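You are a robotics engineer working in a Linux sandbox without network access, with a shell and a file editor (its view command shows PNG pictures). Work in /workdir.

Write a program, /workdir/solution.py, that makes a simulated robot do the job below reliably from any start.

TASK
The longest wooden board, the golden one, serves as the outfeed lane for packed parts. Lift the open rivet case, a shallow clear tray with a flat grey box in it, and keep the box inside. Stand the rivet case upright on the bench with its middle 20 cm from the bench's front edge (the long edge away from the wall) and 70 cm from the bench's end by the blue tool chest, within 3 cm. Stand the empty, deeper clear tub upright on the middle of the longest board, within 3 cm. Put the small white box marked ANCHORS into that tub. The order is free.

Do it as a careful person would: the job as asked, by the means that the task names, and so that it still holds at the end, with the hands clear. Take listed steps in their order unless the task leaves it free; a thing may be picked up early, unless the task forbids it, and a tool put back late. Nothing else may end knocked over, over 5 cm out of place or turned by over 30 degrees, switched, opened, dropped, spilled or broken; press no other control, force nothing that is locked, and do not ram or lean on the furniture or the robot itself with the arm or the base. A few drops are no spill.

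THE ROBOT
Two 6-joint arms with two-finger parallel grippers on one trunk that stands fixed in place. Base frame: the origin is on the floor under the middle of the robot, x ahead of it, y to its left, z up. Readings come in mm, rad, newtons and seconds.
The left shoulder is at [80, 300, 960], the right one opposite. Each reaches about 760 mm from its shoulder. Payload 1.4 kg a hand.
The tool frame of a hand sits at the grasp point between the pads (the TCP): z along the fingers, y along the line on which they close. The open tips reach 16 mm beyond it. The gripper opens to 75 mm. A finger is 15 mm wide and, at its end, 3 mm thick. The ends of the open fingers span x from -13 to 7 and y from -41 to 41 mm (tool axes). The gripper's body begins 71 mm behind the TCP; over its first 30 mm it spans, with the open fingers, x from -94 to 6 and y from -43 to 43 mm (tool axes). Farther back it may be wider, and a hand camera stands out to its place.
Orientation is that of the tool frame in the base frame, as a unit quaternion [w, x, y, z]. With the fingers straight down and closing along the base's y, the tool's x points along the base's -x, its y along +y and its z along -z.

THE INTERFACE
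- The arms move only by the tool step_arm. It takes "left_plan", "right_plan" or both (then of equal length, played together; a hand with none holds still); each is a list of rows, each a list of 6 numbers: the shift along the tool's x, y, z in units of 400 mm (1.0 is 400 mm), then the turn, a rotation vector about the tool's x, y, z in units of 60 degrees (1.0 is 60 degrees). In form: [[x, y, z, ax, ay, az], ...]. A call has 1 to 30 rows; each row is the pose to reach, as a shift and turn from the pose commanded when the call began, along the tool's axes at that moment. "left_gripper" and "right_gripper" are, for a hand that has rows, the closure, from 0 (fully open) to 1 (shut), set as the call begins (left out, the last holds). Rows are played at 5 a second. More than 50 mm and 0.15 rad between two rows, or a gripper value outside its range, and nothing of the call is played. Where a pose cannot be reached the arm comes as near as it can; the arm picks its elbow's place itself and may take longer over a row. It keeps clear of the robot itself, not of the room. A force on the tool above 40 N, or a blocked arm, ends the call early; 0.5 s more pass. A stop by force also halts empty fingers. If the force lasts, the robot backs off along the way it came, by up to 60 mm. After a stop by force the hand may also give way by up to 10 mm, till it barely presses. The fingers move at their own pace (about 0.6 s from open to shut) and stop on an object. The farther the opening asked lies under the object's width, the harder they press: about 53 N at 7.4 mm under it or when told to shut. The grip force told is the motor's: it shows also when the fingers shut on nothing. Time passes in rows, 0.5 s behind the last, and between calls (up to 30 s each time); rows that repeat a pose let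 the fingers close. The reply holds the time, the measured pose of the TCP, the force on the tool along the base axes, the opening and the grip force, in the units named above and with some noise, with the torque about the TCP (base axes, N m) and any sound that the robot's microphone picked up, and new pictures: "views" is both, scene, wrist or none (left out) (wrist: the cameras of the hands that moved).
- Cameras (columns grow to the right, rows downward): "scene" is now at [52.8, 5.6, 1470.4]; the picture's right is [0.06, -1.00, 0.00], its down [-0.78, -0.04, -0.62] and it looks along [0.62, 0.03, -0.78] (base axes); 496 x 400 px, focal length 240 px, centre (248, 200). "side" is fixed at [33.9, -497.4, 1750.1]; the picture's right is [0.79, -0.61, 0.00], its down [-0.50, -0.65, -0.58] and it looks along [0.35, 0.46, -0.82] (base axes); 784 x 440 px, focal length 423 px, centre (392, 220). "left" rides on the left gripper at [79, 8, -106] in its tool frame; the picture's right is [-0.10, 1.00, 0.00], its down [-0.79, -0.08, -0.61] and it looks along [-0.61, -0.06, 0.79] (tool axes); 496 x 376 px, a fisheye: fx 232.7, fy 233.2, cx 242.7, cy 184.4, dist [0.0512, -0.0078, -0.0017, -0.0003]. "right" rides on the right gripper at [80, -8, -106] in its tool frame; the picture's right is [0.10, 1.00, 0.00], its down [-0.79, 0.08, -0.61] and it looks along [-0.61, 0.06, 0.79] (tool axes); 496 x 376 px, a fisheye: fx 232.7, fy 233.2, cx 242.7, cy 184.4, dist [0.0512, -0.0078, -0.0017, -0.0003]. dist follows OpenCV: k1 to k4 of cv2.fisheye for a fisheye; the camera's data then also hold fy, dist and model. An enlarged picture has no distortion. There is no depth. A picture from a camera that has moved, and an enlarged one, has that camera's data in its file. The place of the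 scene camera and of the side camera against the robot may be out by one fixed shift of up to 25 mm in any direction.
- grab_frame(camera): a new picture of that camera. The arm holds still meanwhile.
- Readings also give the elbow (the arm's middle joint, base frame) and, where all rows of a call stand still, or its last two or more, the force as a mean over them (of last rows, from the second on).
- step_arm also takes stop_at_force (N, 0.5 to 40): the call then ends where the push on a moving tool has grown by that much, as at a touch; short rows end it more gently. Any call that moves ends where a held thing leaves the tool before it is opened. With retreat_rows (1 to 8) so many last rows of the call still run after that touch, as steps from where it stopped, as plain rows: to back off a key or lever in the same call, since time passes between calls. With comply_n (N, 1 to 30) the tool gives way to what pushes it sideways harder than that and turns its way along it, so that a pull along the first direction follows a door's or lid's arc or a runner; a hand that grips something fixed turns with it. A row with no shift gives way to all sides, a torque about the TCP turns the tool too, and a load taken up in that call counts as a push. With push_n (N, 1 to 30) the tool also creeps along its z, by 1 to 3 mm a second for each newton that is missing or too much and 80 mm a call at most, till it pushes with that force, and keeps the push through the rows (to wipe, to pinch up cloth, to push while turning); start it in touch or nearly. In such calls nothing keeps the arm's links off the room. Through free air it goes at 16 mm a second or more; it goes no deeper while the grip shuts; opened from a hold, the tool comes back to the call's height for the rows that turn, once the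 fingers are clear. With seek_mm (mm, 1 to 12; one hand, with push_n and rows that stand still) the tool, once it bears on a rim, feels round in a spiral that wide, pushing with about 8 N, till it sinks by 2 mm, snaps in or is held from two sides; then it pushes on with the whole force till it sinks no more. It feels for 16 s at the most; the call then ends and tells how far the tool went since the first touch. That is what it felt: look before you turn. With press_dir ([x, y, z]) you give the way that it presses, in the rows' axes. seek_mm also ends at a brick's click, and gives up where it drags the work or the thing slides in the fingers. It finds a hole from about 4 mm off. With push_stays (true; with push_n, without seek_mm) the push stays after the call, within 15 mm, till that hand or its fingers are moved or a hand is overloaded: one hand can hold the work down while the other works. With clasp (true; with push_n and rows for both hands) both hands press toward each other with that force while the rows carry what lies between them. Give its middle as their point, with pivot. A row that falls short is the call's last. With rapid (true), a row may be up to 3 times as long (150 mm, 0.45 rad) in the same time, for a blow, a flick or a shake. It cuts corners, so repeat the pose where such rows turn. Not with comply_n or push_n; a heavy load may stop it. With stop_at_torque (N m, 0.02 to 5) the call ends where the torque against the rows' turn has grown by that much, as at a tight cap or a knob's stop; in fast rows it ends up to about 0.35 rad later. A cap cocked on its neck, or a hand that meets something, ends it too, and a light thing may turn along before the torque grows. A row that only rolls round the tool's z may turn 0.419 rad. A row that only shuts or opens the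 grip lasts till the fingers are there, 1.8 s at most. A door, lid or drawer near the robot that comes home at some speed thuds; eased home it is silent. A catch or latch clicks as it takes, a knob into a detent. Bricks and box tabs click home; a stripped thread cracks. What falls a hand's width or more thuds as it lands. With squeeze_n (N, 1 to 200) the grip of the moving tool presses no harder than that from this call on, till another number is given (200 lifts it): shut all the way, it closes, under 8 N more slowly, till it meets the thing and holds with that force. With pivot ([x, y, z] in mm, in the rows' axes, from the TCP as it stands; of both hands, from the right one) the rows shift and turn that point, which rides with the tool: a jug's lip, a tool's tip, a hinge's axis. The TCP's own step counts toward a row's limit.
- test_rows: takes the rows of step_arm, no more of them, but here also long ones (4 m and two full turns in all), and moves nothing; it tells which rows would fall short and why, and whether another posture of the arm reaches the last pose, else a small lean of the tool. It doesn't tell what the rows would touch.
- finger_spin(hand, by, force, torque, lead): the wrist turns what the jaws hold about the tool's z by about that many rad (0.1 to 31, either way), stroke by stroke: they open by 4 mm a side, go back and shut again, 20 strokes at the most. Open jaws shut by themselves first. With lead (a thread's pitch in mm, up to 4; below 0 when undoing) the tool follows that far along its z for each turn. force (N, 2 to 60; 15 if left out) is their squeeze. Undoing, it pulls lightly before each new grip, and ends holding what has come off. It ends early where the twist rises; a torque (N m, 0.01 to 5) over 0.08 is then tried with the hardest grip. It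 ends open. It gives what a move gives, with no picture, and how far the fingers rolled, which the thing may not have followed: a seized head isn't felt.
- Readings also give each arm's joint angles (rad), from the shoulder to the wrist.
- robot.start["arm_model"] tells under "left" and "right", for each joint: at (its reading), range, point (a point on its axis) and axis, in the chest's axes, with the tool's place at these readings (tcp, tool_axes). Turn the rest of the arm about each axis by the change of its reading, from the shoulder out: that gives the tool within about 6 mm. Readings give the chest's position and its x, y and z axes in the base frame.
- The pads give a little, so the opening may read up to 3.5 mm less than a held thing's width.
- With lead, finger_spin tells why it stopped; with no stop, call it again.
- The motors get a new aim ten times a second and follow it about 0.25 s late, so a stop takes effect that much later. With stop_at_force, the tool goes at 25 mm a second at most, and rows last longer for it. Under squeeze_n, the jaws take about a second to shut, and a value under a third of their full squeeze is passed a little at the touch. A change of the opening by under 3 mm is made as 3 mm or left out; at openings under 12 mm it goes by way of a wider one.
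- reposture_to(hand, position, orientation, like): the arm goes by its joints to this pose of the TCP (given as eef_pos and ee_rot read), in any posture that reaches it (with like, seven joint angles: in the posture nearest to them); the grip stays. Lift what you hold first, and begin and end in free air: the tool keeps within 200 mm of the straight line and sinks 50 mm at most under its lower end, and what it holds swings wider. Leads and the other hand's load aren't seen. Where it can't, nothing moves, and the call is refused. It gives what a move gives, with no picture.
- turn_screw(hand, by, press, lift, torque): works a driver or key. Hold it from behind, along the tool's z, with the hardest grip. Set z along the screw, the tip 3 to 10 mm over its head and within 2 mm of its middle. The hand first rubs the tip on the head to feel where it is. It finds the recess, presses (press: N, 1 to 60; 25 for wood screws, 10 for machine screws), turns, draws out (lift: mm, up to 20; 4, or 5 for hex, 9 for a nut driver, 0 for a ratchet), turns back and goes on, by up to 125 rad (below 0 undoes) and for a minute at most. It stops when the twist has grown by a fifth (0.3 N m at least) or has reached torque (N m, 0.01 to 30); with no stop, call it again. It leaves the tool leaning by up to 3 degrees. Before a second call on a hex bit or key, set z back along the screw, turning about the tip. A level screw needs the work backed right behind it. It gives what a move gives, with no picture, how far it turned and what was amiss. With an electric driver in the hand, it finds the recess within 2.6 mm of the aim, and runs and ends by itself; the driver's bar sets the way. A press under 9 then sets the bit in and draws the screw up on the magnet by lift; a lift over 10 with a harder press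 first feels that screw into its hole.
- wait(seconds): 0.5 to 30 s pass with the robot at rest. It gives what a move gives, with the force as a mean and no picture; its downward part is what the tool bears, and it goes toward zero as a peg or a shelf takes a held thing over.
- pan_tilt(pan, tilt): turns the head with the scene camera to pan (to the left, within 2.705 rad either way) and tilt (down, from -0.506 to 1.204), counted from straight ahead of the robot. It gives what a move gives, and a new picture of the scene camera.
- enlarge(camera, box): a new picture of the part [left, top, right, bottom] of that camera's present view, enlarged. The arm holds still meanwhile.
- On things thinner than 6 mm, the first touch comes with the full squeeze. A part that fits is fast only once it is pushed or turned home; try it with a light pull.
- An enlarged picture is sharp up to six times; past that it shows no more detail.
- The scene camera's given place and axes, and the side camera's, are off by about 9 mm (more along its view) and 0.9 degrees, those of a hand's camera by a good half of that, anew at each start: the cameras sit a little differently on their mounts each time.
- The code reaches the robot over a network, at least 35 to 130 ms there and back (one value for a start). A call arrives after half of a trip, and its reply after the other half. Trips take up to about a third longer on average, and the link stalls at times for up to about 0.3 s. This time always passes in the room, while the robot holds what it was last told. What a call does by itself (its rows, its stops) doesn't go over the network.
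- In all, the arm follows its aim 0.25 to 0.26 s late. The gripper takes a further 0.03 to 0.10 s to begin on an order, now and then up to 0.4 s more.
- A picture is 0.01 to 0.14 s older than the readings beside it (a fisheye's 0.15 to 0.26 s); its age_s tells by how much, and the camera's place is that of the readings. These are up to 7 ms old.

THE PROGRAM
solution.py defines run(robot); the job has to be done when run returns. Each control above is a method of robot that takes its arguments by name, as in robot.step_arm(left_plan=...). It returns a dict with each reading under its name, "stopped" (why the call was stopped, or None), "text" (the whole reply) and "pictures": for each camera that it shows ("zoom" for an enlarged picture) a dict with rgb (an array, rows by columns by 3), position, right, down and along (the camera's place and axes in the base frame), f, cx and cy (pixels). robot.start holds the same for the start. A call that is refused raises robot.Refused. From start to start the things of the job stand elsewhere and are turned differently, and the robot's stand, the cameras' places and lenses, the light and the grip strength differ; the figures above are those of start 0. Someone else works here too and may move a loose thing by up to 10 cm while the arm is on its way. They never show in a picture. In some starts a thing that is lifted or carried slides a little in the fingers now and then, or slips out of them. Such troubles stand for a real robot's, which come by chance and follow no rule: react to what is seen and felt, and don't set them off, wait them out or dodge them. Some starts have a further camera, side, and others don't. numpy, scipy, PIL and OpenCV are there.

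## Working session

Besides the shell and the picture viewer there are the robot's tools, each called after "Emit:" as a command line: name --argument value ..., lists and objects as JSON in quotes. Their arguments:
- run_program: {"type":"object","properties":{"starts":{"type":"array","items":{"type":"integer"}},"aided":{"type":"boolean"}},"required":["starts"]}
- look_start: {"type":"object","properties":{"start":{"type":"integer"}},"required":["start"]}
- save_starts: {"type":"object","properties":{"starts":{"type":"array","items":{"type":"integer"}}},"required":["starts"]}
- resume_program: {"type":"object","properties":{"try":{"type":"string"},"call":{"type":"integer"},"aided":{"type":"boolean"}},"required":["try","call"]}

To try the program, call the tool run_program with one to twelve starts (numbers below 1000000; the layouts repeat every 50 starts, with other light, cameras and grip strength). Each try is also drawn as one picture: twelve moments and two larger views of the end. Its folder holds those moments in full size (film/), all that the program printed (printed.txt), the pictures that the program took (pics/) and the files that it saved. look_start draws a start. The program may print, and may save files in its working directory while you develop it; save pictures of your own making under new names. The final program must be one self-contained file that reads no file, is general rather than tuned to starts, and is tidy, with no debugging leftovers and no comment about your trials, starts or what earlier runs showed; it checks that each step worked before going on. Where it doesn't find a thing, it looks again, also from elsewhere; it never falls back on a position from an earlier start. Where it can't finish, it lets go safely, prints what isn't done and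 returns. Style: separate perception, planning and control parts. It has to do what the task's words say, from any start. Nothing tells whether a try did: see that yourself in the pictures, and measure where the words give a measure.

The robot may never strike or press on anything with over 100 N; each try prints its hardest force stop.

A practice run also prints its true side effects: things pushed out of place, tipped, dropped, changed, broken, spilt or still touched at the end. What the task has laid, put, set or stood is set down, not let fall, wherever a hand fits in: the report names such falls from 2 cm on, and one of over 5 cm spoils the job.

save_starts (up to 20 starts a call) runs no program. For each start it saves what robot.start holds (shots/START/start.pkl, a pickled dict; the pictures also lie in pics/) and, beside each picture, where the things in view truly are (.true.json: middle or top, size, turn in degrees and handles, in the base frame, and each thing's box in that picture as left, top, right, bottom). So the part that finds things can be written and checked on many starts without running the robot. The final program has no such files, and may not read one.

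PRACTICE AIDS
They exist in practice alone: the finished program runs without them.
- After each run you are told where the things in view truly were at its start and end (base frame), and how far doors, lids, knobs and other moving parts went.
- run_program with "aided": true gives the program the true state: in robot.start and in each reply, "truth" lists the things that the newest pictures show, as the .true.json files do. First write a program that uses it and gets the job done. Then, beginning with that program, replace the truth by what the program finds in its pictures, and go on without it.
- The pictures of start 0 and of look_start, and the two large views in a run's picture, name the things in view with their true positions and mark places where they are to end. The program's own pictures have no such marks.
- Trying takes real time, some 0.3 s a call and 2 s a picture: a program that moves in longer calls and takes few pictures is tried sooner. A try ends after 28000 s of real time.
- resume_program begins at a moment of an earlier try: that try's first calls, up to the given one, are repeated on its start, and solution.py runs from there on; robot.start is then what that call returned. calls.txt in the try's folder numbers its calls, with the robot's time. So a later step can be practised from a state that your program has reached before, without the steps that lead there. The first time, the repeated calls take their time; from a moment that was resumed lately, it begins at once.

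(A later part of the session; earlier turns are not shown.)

View /workdir/runs/005_start15/film.png

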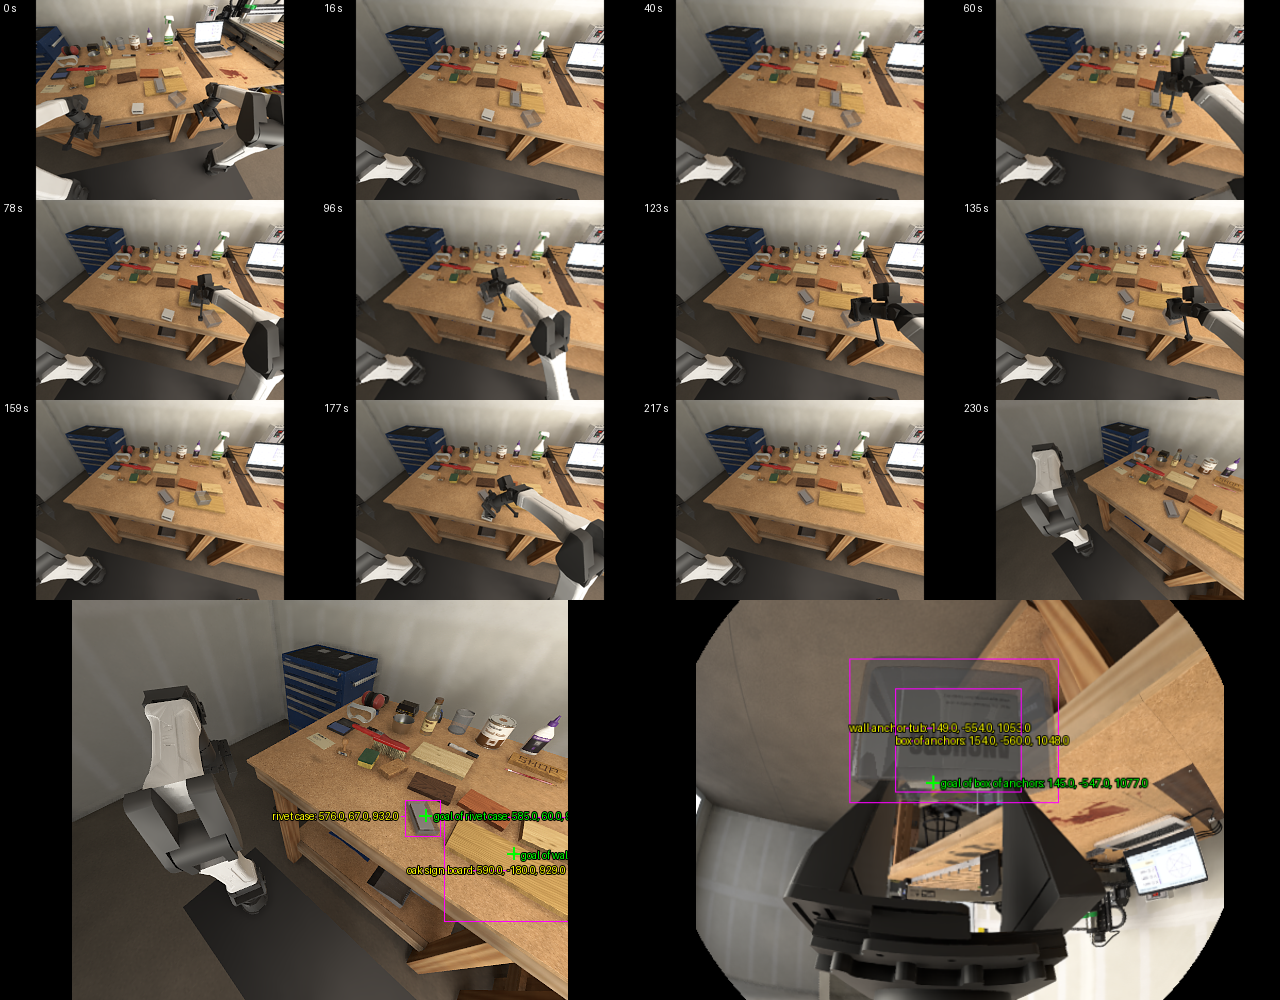

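```bash
cd /workdir && wc -l src/*.py exp/rec.py && cat src/a_head.py src/b_view.py
```

```text
  131 src/a_head.py
   90 src/b_view.py
  145 src/c_fit.py
   73 src/c_gbench.py
  120 src/d_locate.py
  100 src/d_things.py
   50 src/e_fingers.py
   73 src/h_kin.py
  359 src/i_plan.py
  176 src/m_control.py
  270 src/n_job.py
   32 exp/rec.py
 1619 total
import functools
import itertools
from dataclasses import dataclass, replace

import cv2
import numpy as np
from scipy.ndimage import map_coordinates
from scipy.optimize import least_squares
from scipy.spatial.transform import Rotation

# ============================================================================
# Geometry (mm, rad; poses are 4 x 4 matrices)
# ============================================================================


def turn(vector):
    return cv2.Rodrigues(np.asarray(vector, float))[0]


def turn_vector(matrix):
    return Rotation.from_matrix(matrix[:3, :3]).as_rotvec()


def make_pose(rotation=None, position=(0, 0, 0)):
    pose = np.eye(4)
    if rotation is not None:
        pose[:3, :3] = rotation
    pose[:3, 3] = position
    return pose


def flat_pose(x, y, z, yaw):
    return make_pose(turn([0, 0, yaw]), (x, y, z))


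def inverse(pose):
    return make_pose(pose[:3, :3].T, -pose[:3, :3].T @ pose[:3, 3])


def apply(pose, points):
    return np.asarray(points, float) @ pose[:3, :3].T + pose[:3, 3]


def shifted(pose, shift):
    return make_pose(pose[:3, :3], pose[:3, 3] + shift)


def nudged(pose, step):
    """The pose shifted by step[:3] and turned about its own origin by step[3:]."""
    return make_pose(turn(step[3:]) @ pose[:3, :3], pose[:3, 3] + step[:3])


def difference(target, pose):
    """The step that nudges pose onto target."""
    return np.r_[target[:3, 3] - pose[:3, 3], turn_vector(target[:3, :3] @ pose[:3, :3].T)]


def straight(start, end, step, turn_step=0.07):
    """Poses from start (left out) to end."""
    change = difference(end, start)
    count = max(1, int(np.ceil(norm(change[:3]) / step)), int(np.ceil(norm(change[3:]) / turn_step)))
    return [nudged(start, change * (k + 1) / count) for k in range(count)]


def yaw_of(pose):
    return np.arctan2(pose[1, 0], pose[0, 0])


def norm(vector):
    return float(np.linalg.norm(vector))


@dataclass(frozen=True)
class Shape:
    """An upright prism; its frame sits in the middle of its foot, x along its length."""
    name: str
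    length: float
    width: float
    height: float
    radius: float = 0.0
    wall: float = 0.0

    @property
    def half(self):
        return np.array([self.length, self.width]) / 2

    def outline(self):
        half = self.half - self.radius
        arc = np.linspace(0, np.pi / 2, 3) if self.radius else [0.0]
        return np.array([half * sign + self.radius * np.array([np.cos(k * np.pi / 2 + a), np.sin(k * np.pi / 2 + a)])
                         for k, sign in enumerate([(1, 1), (-1, 1), (-1, -1), (1, -1)]) for a in arc])

    def vertices(self):
        return np.array([[x, y, z] for z in (0, self.height) for x, y in self.outline()])


@dataclass(eq=False)
class Thing:
    shape: Shape
    pose: np.ndarray

    @property
    def vertices(self):
        return apply(self.pose, self.shape.vertices())

    def spans(self, points, margin=0.0):
        """Whether the points lie over the footprint."""
        return np.all(np.abs(apply(inverse(self.pose), points)[..., :2]) < self.shape.half + margin, -1)

    def overlaps(self, other):
        share = np.array(list(itertools.product(np.linspace(-1, 1, 7), repeat=2)))
        return bool(other.spans(apply(self.pose, np.c_[share * self.shape.half, np.zeros(len(share))]), -4).any())


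BOARD = Shape("board", 300, 140, 18)
CASE = Shape("rivet case", 130, 70, 25, 4, 4)
RIVETS = Shape("box of rivets", 106, 46, 16)
TUB = Shape("tub", 90, 80, 52, 4, 4)
BOX = Shape("box of anchors", 66, 56, 40)
BOX_ON_A_SIDE = (Shape(BOX.name, 66, 40, 56), Shape(BOX.name, 56, 40, 66))
CASE_FROM_FRONT, CASE_FROM_END = 200.0, 700.0

FINGER_TIP = np.array([6.0, 1.65, 15.5])
FINGER_SECTIONS = ((16, -9, 2.5), (-14, -32, 6.5), (-35, -48, 15), (-71, -94, 30))
FULL_OPENING = 75.0


def finger_corners(opening):
    """Corners of the cross-sections of both fingers in the tool frame: finger, section, corner, axis."""
    return np.array([[[[x, side * (opening / 2 + y), z] for x in (back, 7) for y in (0, thick)]
                      for z, back, thick in FINGER_SECTIONS] for side in (1, -1)], float)


# ============================================================================
# Perception
# ============================================================================


@dataclass
class View:
    """A pinhole picture and the pose of its camera (x right, y down, z along)."""
    rgb: np.ndarray
    pose: np.ndarray
    f: float
    centre: np.ndarray
    valid: np.ndarray

    @staticmethod
    def of(picture):
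        axes = np.array([picture["right"], picture["down"], picture["along"]], float).T
        rgb = np.ascontiguousarray(picture["rgb"])
        return View(rgb, make_pose(Rotation.from_matrix(axes).as_matrix(), picture["position"]), picture["f"],
                    np.array([picture["cx"], picture["cy"]]) - 0.5, np.ones(rgb.shape[:2], np.uint8))

    @property
    def size(self):
        return self.rgb.shape[1::-1]

    @property
    def lens(self):
        return np.array([[self.f, 0, self.centre[0]], [0, self.f, self.centre[1]], [0, 0, 1]])

    def project(self, points):
        local = apply(inverse(self.pose), points)
        return local[..., :2] / np.maximum(local[..., 2:], 1.0) * self.f + self.centre

    def rays(self, pixels):
        flat = (np.asarray(pixels, float) - self.centre) / self.f
        return np.concatenate([flat, np.ones_like(flat[..., :1])], -1) @ self.pose[:3, :3].T

    def on_plane(self, pixels, z):
        rays = self.rays(pixels)
        return self.pose[:3, 3] + rays * (z - self.pose[2, 3]) / np.minimum(rays[..., 2:], -1e-3)

    def ground(self, z):
        """Where every pixel's ray meets a level plane."""
        return self.on_plane(np.dstack(np.meshgrid(*map(np.arange, self.size))), z)


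def sample(image, pixels):
    """A one-channel image at any array of pixels; 0 outside it."""
    return map_coordinates(image, np.moveaxis(pixels[..., ::-1], -1, 0), order=1)


def blur(image, sigma):
    return cv2.GaussianBlur(image, (0, 0), sigma)


def cover(view, points, grow=0):
    """The pixels inside the convex hull of the points, grown or shrunk by some pixels."""
    mask = np.zeros(view.valid.shape, np.uint8)
    local = apply(inverse(view.pose), np.reshape(points, (-1, 3)))
    ahead, behind = local[local[:, 2] > 5], local[local[:, 2] <= 5]
    if len(ahead):
        cuts = [a + (b - a) * (a[2] - 5) / (a[2] - b[2]) for a in ahead for b in behind]
        pixels = view.project(apply(view.pose, np.vstack([ahead, *cuts])))
        cv2.fillConvexPoly(mask, cv2.convexHull(np.rint(pixels * 4).astype(np.int32)), 1, shift=2)
    if grow:
        disc = cv2.getStructuringElement(cv2.MORPH_ELLIPSE, (2 * abs(grow) + 1,) * 2)
        mask = cv2.dilate(mask, disc) if grow > 0 else cv2.erode(mask, disc)
    return mask > 0


def stitch(tiles):
    """One view from enlarged pictures that share their camera's place."""
    f = float(np.median([tile.f for tile in tiles]))
    whole = replace(tiles[0], f=f, centre=np.zeros(2))
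    corners = np.vstack([whole.project(tile.pose[:3, 3] + 500 * tile.rays([(0, 0), tile.size])) for tile in tiles])
    whole.centre = -np.floor(corners.min(0))
    width, height = np.ceil(corners.max(0) + whole.centre).astype(int)
    total, weight = np.zeros((height, width, 3), np.float32), np.zeros((height, width), np.float32)
    for tile in tiles:
        warp = whole.lens @ whole.pose[:3, :3].T @ tile.pose[:3, :3] @ np.linalg.inv(tile.lens)
        inner = cv2.distanceTransform(np.pad(tile.valid[1:-1, 1:-1], 1), cv2.DIST_L2, 3)
        share = cv2.warpPerspective(inner ** 2, warp, (width, height))
        total += share[..., None] * cv2.warpPerspective(tile.rgb, warp, (width, height), flags=cv2.INTER_CUBIC,
                                                        borderMode=cv2.BORDER_REPLICATE)
        weight += share
    whole.rgb = (total / np.maximum(weight, 1e-6)[..., None] + 0.5).astype(np.uint8)
    whole.valid = (weight > 0.5).astype(np.uint8)
    return whole
```

```bash
cd /workdir && cat src/m_control.py src/n_job.py
```

```text
# ============================================================================
# Control
# ============================================================================


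class Trouble(Exception):
    """A step did not go as planned; the job goes on from a fresh look at the bench."""


class Head:
    """The head camera, with the error of its mount taken out once that is known."""
    TILT = 0.85

    def __init__(self, robot):
        self.robot, self.mount, self.frame = robot, np.eye(4), None

    def view_of(self, picture):
        view = View.of(picture)
        return replace(view, pose=view.pose @ self.mount)

    def look(self, pan):
        self.frame = View.of(self.robot.pan_tilt(pan=pan, tilt=self.TILT)["pictures"]["scene"])
        return replace(self.frame, pose=self.frame.pose @ self.mount)

    def correct(self, correction):
        pose = self.frame.pose @ self.mount
        self.mount = self.mount @ inverse(pose) @ correction @ pose

    def scan(self, outline, f):
        """A stitched view, of focal length f, of the convex patch round these points."""
        patch = cv2.convexHull(self.frame.project(outline).astype(np.float32))
        size = np.array(self.frame.size, float)
        low, high = np.clip(patch[:, 0].min(0), 0, size), np.clip(patch[:, 0].max(0), 0, size)
        tile = np.rint(size * self.frame.f / f)
        counts = np.maximum(np.ceil((high - low - 3) / (tile - 3)), 1).astype(int)
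        starts = [np.linspace(a, b - span, n) if n > 1 else [(a + b - span) / 2]
                  for a, b, span, n in zip(low, high, tile, counts)]
        tiles = []
        for corner in itertools.product(*starts):
            corner = np.rint(np.clip(corner, 0, size - tile))
            square = (corner + tile * [[0, 0], [1, 0], [1, 1], [0, 1]]).astype(np.float32)
            if cv2.intersectConvexConvex(patch, square)[0] > 0.03 * min(tile.prod(), cv2.contourArea(patch)):
                box = [int(v) for v in (*corner, *(corner + tile))]
                tiles.append(self.view_of(self.robot.enlarge(camera="scene", box=box)["pictures"]["zoom"]))
        return stitch(tiles)


class Arm:
    """Moves one hand in the bench's frame, making up for joint friction and for what its readings are off by."""
    SLACK = np.radians([0.23, 0.6, 0.46, 0.3, 0.29, 0.32])
    SHOULDER_LIFT = np.array([0, -0.22, 0, 0, 0, 0])

    def __init__(self, robot, side):
        self.robot, self.side = robot, side
        self.kinematics = Kinematics(robot.start, side)
        self.reply = robot.start
        self.command = self.measured
        self.sag = np.zeros(6)
        self.shift, self.offset, self.mount = np.zeros(3), np.eye(4), None

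    @property
    def measured(self):
        w, x, y, z = self.reply[self.side + "_ee_rot"]
        return make_pose(Rotation.from_quat([x, y, z, w]).as_matrix(), self.reply[self.side + "_eef_pos"])

    @property
    def pose(self):
        return shifted(self.measured @ self.offset, self.shift)

    @property
    def opening(self):
        return self.reply[self.side + "_grip_width"]

    @property
    def angles(self):
        return self.kinematics.solve([self.measured])[0][0]

    def solve(self, poses):
        return self.kinematics.solve(make_pose(None, -self.shift) @ np.asarray(poses) @ inverse(self.offset))

    def anchor(self, true_pose):
        self.offset = inverse(self.measured) @ shifted(true_pose, -self.shift)

    def picture(self, box):
        """An enlarged picture of the hand camera, posed in the tool frame."""
        view = View.of(self.robot.enlarge(camera=self.side, box=box)["pictures"]["zoom"])
        return replace(view, pose=inverse(self.measured) @ view.pose if self.mount is None else self.mount)

    def play(self, commands, **options):
        """Sends commanded poses as rows."""
        rows = []
        for before, command in zip([self.command] + commands, commands):
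            rows += straight(before, command, 45, 0.14)
        for first in range(0, len(rows), 30):
            part = rows[first:first + 30]
            steps = [inverse(self.command) @ command for command in part]
            plan = [[*(step[:3, 3] / 400).tolist(), *(turn_vector(step) / np.radians(60)).tolist()] for step in steps]
            try:
                self.reply = self.robot.step_arm(**{self.side + "_plan": plan}, **options)
            except self.robot.Refused as refusal:
                raise Trouble(f"the {self.side} arm refused a move: {refusal}") from None
            self.command = part[-1]
            if self.reply["stopped"] or "out of reach" in self.reply["text"]:
                self.command = self.measured
                raise Trouble(f"the {self.side} arm stopped: {self.reply['stopped'] or 'out of reach'}")

    def follow_angles(self, path, free=True, **options):
        """Plays joint positions, each joint led by its slack; after a free move the sag is estimated anew."""
        now = self.angles
        senses, commands = np.zeros(6), []
        for k, angles in enumerate(path):
            ahead = path[min(k + 3, len(path) - 1)] - (path[k - 1] if k else now)
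            senses = np.where(np.abs(ahead) > np.radians(0.05), np.sign(ahead), senses)
            commands.append(self.kinematics.forward(angles + self.sag + senses * self.SLACK))
        self.play(commands + commands[-1:] * 2, **options)
        if free:
            self.sag += 0.25 * np.clip(path[-1] - self.angles, -2 * self.SLACK, 2 * self.SLACK)

    def follow(self, poses, free=True):
        path, room = self.solve(poses)
        if room.min() < -0.03:
            raise Trouble(f"the {self.side} arm cannot reach along its way")
        self.follow_angles(path, free)

    def glide(self, *targets, step=12, free=True):
        """Goes straight from target to target, by this many mm a row."""
        self.follow([pose for start, end in zip((self.pose, *targets), targets) for pose in straight(start, end, step)], free)

    def miss(self, target):
        """How far the hand is from a target: along the fingers' heading, across them, and above it."""
        across, error = target[:3, 1], self.pose[:3, 3] - target[:3, 3]
        return np.array([error @ np.cross(across, [0, 0, 1]), error @ across, error[2]])

    def settle(self, target, within):
        for _ in range(8):
            if np.all(np.abs(self.miss(target)) <= within):
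                break
            self.glide(target, step=4)

    def swing(self, *stops, **options):
        """Goes by the joints from stop to stop."""
        path = []
        for start, end in zip((self.angles, *stops), stops):
            count = int(np.ceil(np.abs(end - start).max() / 0.06)) + 1
            path += [start + share * (end - start) for share in (1 - np.cos(np.pi * np.arange(1, count + 1) / count)) / 2]
        self.follow_angles(path, **options)

    def closure(self, opening):
        return {self.side + "_gripper": float(np.clip(1 - opening / FULL_OPENING, 0, 1))}

    def grip(self, opening):
        self.play([self.command] * 5, **self.closure(opening))

    def come_to(self, target, opening):
        """From the side, and last from above."""
        angles = self.solve([target])[0][0]
        self.swing(angles + self.SHOULDER_LIFT, angles, **self.closure(opening))

    def stow(self, *by_way_of):
        """Out to the side, where the head camera has the bench in full view."""
        sign = 1 if self.side == "left" else -1
        rest = hand_pose(self.kinematics.base * [1, 1, 0] + [100, sign * 250, 1080], sign * 1.2, 0.44)
        self.swing(*by_way_of, self.kinematics.solve([rest])[0][0])

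    def withdraw(self):
        self.stow(self.angles + self.SHOULDER_LIFT)

    def rise(self):
        """From the starting pose to above the bench's level, leaning the hand as far as that takes."""
        for tilt in (0.3, 0.45, 0.6):
            target = hand_pose([*self.pose[:2, 3] - [20, 0], 1060], 0, tilt)
            if self.solve(straight(self.pose, target, 20))[1].min() > 0:
                break
        self.glide(target, step=25)


class Job:
    """Looks, plans one move, makes it, and looks again, till all stands where it should."""
    PANS = (0.2, -0.3, 0.7)
    WIDE, TIPS = [63, 0, 423, 240], [153, 120, 333, 220]
    NEAR_ENOUGH = 22.0
    MAX_MOVES = 18

    def __init__(self, robot):
        self.head = Head(robot)
        self.arms = [Arm(robot, side) for side in ("left", "right")]
        self.bench = self.speckles = self.planner = None
        self.things = {}

    # ---- getting to know the place

    def chart_bench(self):
        for pan in self.PANS:
            board = spot_board(self.head.look(pan), 930)
            if board is not None:
                break
        else:
            raise Trouble("the golden board is not in sight")
        view = self.head.scan([board[:3, 3] + [x, y, 0] for x in (-280, 110) for y in (-260, 260)], 1000)
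        correction, fit = level_on_board(view, board)
        self.head.correct(correction)
        front = find_front_edge(replace(view, pose=correction @ view.pose), fit.pose)
        if front is None:
            raise Trouble("the bench's front edge is not in sight")
        for other in (pan, 0.7, -0.7):
            end = find_bench_end(self.head.look(other), front)
            if end:
                break
        else:
            raise Trouble("the bench's end by the tool chest is not in sight")
        self.bench, self.pan = Bench(front, *end, Thing(BOARD, fit.pose)), pan
        area = self.area(0)
        self.speckles = SpeckleMap(self.bench.z, area.min(0)[:2], area.max(0)[:2])
        self.planner = Planner(self.arms, self.bench, self.speckles)

    def area(self, spare):
        """The corners of the part of the bench on which the job is done."""
        inward = inverse(self.bench.front)
        board, goal = apply(inward, [self.bench.board.pose[:3, 3], self.bench.spot(CASE_FROM_FRONT, CASE_FROM_END)])[:, 1]
        sides = min(board - 330, goal - 240) - spare, max(board + 330, goal + 240) + spare
        return apply(self.bench.front, [[x, y, 0] for x in (-25, self.bench.strip + 50 + spare) for y in sides])

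    def survey(self):
        """Finds the things anew; for those that are missing it looks farther round, with the head turned."""
        self.things = {}
        for spare, pan in zip((0, 200, 200), (self.pan, self.pan - 0.5, self.pan + 0.5)):
            self.head.look(pan)
            view = self.head.scan(self.area(spare), 1000)
            for name, thing in find_things(view, self.bench).items():
                self.things.setdefault(name, thing)
            if spare == 0:
                self.speckles.add(view, Backdrop.of(view, self.bench, self.things.values()))
            if len(self.things) == 4:
                break
        NOTE('survey', things={k: (t.shape.height, t.pose) for k, t in self.things.items()}, board=self.bench.board.pose, front=self.bench.front)

    def calibrate(self, arm):
        """Over bare bench, learns how the camera sits on the hand and where the hand truly is."""
        stations = []
        for along in np.arange(-300, 301, 40):
            spot = apply(self.bench.front, [35, apply(inverse(self.bench.front), arm.kinematics.base)[1] + along, 120])
            poses = [hand_pose(spot, yaw_of(self.bench.front), tilt) for tilt in np.radians(np.arange(18, 44, 3))]
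            pose = next((pose for pose, room in zip(poses, arm.solve(poses)[1]) if room > 0.1), None)
            if pose is not None:
                ground = spot + lattice((0, -120, 0), (220, 120, 0), 20)
                stations.append((self.speckles.share_known(ground) - abs(along) / 3000, pose))
        stowed = True
        for _, pose in sorted(stations, key=lambda station: -station[0])[:8:2]:
            arm.come_to(pose, FULL_OPENING) if stowed else arm.glide(pose, step=25)
            stowed = False
            if arm.mount is None:
                arm.mount = camera_mount(arm.picture(self.TIPS), arm.opening)
            if arm.mount is not None and self.look(arm, 45)[2]:
                position = arm.pose
                arm.shift = position[:3, 3] - arm.measured[:3, 3]
                arm.anchor(position)
                return arm.withdraw()
        arm.withdraw()
        raise Trouble(f"the {arm.side} hand camera cannot make out where it is")

    # ---- watching

    def look(self, arm, reach=20, held=None):
        """A view from the hand and its backdrop; the hand's place is corrected by it if the bench shows."""
        view = replace(without_hand(arm.picture(self.WIDE), arm.opening), pose=arm.pose @ arm.mount)
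        things = list(self.things.values())
        if held:
            things = list(Planner.after(self.things, held.shape.name, held.pose).values())
        pose = self.speckles.locate(view, Backdrop.of(view, self.bench, things), reach)
        before = arm.pose
        if pose is not None:
            arm.anchor(pose @ inverse(arm.mount))
            view = replace(view, pose=pose)
        NOTE('look', side=arm.side, mount=arm.mount, pose=view.pose, before=before, hand=arm.pose, opening=arm.opening, found=pose is not None, held=held and (held.shape.name, held.pose))
        TRACE('look', difference(arm.pose, before) * [1, 1, 1, 57, 57, 57])
        return view, Backdrop.of(view, self.bench, things), pose is not None

    def check_unmoved(self, but=None):
        view = self.head.look(self.pan)
        backdrop = Backdrop.of(view, self.bench, self.things.values())
        for thing in self.things.values():
            if not (but and thing.overlaps(but)) and has_left(view, backdrop, thing):
                raise Trouble(f"the {thing.shape.name} has been moved")

    def sight(self, arm, thing):
        """The thing's pose as the hand camera sees it."""
        view, backdrop, _ = self.look(arm)
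        if has_left(view, backdrop, thing):
            raise Trouble(f"the {thing.shape.name} has been moved")
        others = [other for other in self.things.values() if not other.overlaps(thing)]
        fit = refit(view, backdrop, thing, others, [3, 3, 0, 0, 0, 0.03], (10, 6, 3, 3))
        TRACE('sight', fit.support, fit.seen, difference(fit.pose, thing.pose) * [1, 1, 1, 57, 57, 57])
        NOTE('sight', name=thing.shape.name, prior=thing.pose, pose=fit.pose, support=fit.support, seen=fit.seen)
        return fit.pose if fit.support > 0.5 else thing.pose

    def check_hold(self, arm, grasp):
        if not -4.5 < arm.opening - grasp.width < 4 or arm.opening < 0.6:
            raise Trouble(f"the {arm.side} hand does not hold what it should")

    def in_hand(self, arm, shape, local):
        """The hand's pose in the frame of what it holds, as its camera sees it now."""
        view, backdrop, _ = self.look(arm, held=Thing(shape, arm.pose @ inverse(local)))
        to_tool = inverse(arm.pose)
        others = [Thing(other.shape, to_tool @ other.pose) for other in self.things.values()
                  if not other.overlaps(self.things[shape.name])]
        fit = refit(replace(view, pose=arm.mount), backdrop, Thing(shape, inverse(local)), others,
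                    [4, 2, 4, 0.01, 0.04, 0.01], (16, 10, 5, 3, 3))
        TRACE('in hand', fit.support, fit.seen, difference(fit.pose, inverse(local)) * [1, 1, 1, 57, 57, 57])
        NOTE('inhand', name=shape.name, prior=inverse(local), pose=fit.pose, support=fit.support, seen=fit.seen)
        return inverse(fit.pose) if fit.support > 0.5 else local

    # ---- handling

    def lower(self, arm, target):
        """Goes down gently and tells how far above the target the hand has come to rest."""
        arm.glide(target, step=5, free=False)
        if 2 < arm.miss(target)[2] < 8:
            arm.glide(raised(target, -1), step=3, free=False)
        TRACE('lower', arm.miss(target))
        return arm.miss(target)[2]

    def take(self, move):
        """Closes the hand on the thing; gives the hand's pose in the thing's frame."""
        arm, grasp, thing = move.arm, move.grasp, move.thing
        arm.come_to(raised(thing.pose @ grasp.local, grasp.entry) @ Planner.HOVER, grasp.opening)
        self.check_unmoved()
        pose = self.sight(arm, thing)
        side_play = np.clip((grasp.opening - grasp.width) / 6 - 0.2, 0.6, 2.0)
        for _ in range(3):
            arm.glide(raised(pose @ grasp.local, grasp.entry))
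            self.check_unmoved()
            pose = self.sight(arm, Thing(thing.shape, pose))
            arm.settle(raised(pose @ grasp.local, grasp.entry), (3, side_play, 5))
            TRACE('settled', arm.miss(raised(pose @ grasp.local, grasp.entry)))
            if self.lower(arm, pose @ grasp.local) < 6:
                arm.grip(0)
                TRACE('grip', arm.opening, arm.miss(pose @ grasp.local))
                NOTE('grip')
                self.check_hold(arm, grasp)
                local = inverse(pose) @ arm.pose
                return shifted(local, grasp.local[:3, 1] * (grasp.local[:3, 1] @ (grasp.local[:3, 3] - local[:3, 3])))
        raise Trouble(f"the fingers do not get down round the {thing.shape.name}")

    def carry(self, move, local):
        """Takes the thing to its goal and sets it down."""
        arm, shape = move.arm, move.thing.shape
        arm.glide(move.path[0] @ local, step=6)
        self.check_hold(arm, move.grasp)
        local = self.in_hand(arm, shape, local)
        self.check_unmoved(but=move.thing)
        arm.glide(*(pose @ local for pose in move.path), step=20)
        self.check_hold(arm, move.grasp)
        local = self.in_hand(arm, shape, local)
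        self.check_unmoved(but=move.thing)
        snug = any(other.overlaps(Thing(shape, move.goal)) for other in self.things.values() if not other.overlaps(move.thing))
        arm.settle(move.path[-1] @ local, (2, 1.5, 5) if snug else (4, 4, 6))
        TRACE('settled', arm.miss(move.path[-1] @ local))
        if self.lower(arm, raised(move.goal, 0 if snug else -1) @ local) > 12:
            raise Trouble(f"the {shape.name} does not go down at its place")

    def put_back(self, move, local):
        arm = move.arm
        here = int(np.argmin([norm((pose @ local - arm.pose)[:2, 3]) for pose in move.path]))
        arm.glide(*(pose @ local for pose in move.path[here::-1]), step=15)
        self.lower(arm, move.thing.pose @ local)

    def let_go(self, arm, grasp):
        """Opens the hand if it has shut, and takes it up and away."""
        if arm.opening < grasp.release - 1 and arm.opening > 0.6:
            arm.grip(grasp.release)
        arm.sag = np.zeros(6)
        NOTE('released')
        for height in (grasp.entry, grasp.entry / 2):
            up = raised(arm.pose, height)
            if arm.solve([up, up @ Planner.HOVER])[1].min() > 0:
                arm.glide(up, step=6)
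                arm.glide(up @ Planner.HOVER, step=15)
                break
        arm.withdraw()

    def make(self, move):
        local = None
        try:
            local = self.take(move)
            self.carry(move, local)
        except Trouble as trouble:
            print(f"While moving the {move.thing.shape.name}: {trouble}.")
            self.planner.failed.append((move.thing.shape.name, move.arm.side, move.thing.pose @ move.grasp.local))
            if local is not None and move.arm.opening > max(move.grasp.width - 4.5, 0.6):
                self.put_back(move, local)
        finally:
            self.let_go(move.arm, move.grasp)

    # ---- the whole job

    def left_to_do(self):
        """The names of the things that are not where they should be, in the order in which to see to them."""
        def stands_at(name, spot):
            thing = self.things.get(name)
            return thing is not None and norm(thing.pose[:3, 3] - spot) < self.NEAR_ENOUGH and thing.pose[2, 2] > 0.998

        def lies_in(name, holder):
            return name in self.things and holder in self.things and self.things[name].overlaps(self.things[holder])

        done = {RIVETS.name: lies_in(RIVETS.name, CASE.name),
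                CASE.name: stands_at(CASE.name, self.bench.spot(CASE_FROM_FRONT, CASE_FROM_END)),
                TUB.name: stands_at(TUB.name, apply(self.bench.board.pose, [0, 0, BOARD.height])),
                BOX.name: lies_in(BOX.name, TUB.name)}
        return [name for name, is_done in done.items() if not is_done]

    def next_move(self):
        needs = {RIVETS.name: [CASE.name], BOX.name: [TUB.name]}
        for name in self.left_to_do():
            if all(key in self.things for key in [name] + needs.get(name, [])):
                move = self.planner.next_move(self.things, name)
                if move:
                    return move
        return None

    def run(self):
        for arm in self.arms:
            arm.rise()
            arm.stow()
        self.chart_bench()
        self.survey()
        for arm in self.arms:
            self.calibrate(arm)
        for _ in range(self.MAX_MOVES):
            move = self.next_move()
            if move is None:
                break
            SAY(move)
            self.make(move)
            self.survey()


def run(robot):
    job = Job(robot)
    try:
        job.run()
    except Trouble as trouble:
        print(f"Stopped: {trouble}.")
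    left = job.left_to_do() if job.bench else [CASE.name, TUB.name, BOX.name]
    print("Not in place: " + ", ".join(left) + "." if left else "All is in place.")
```

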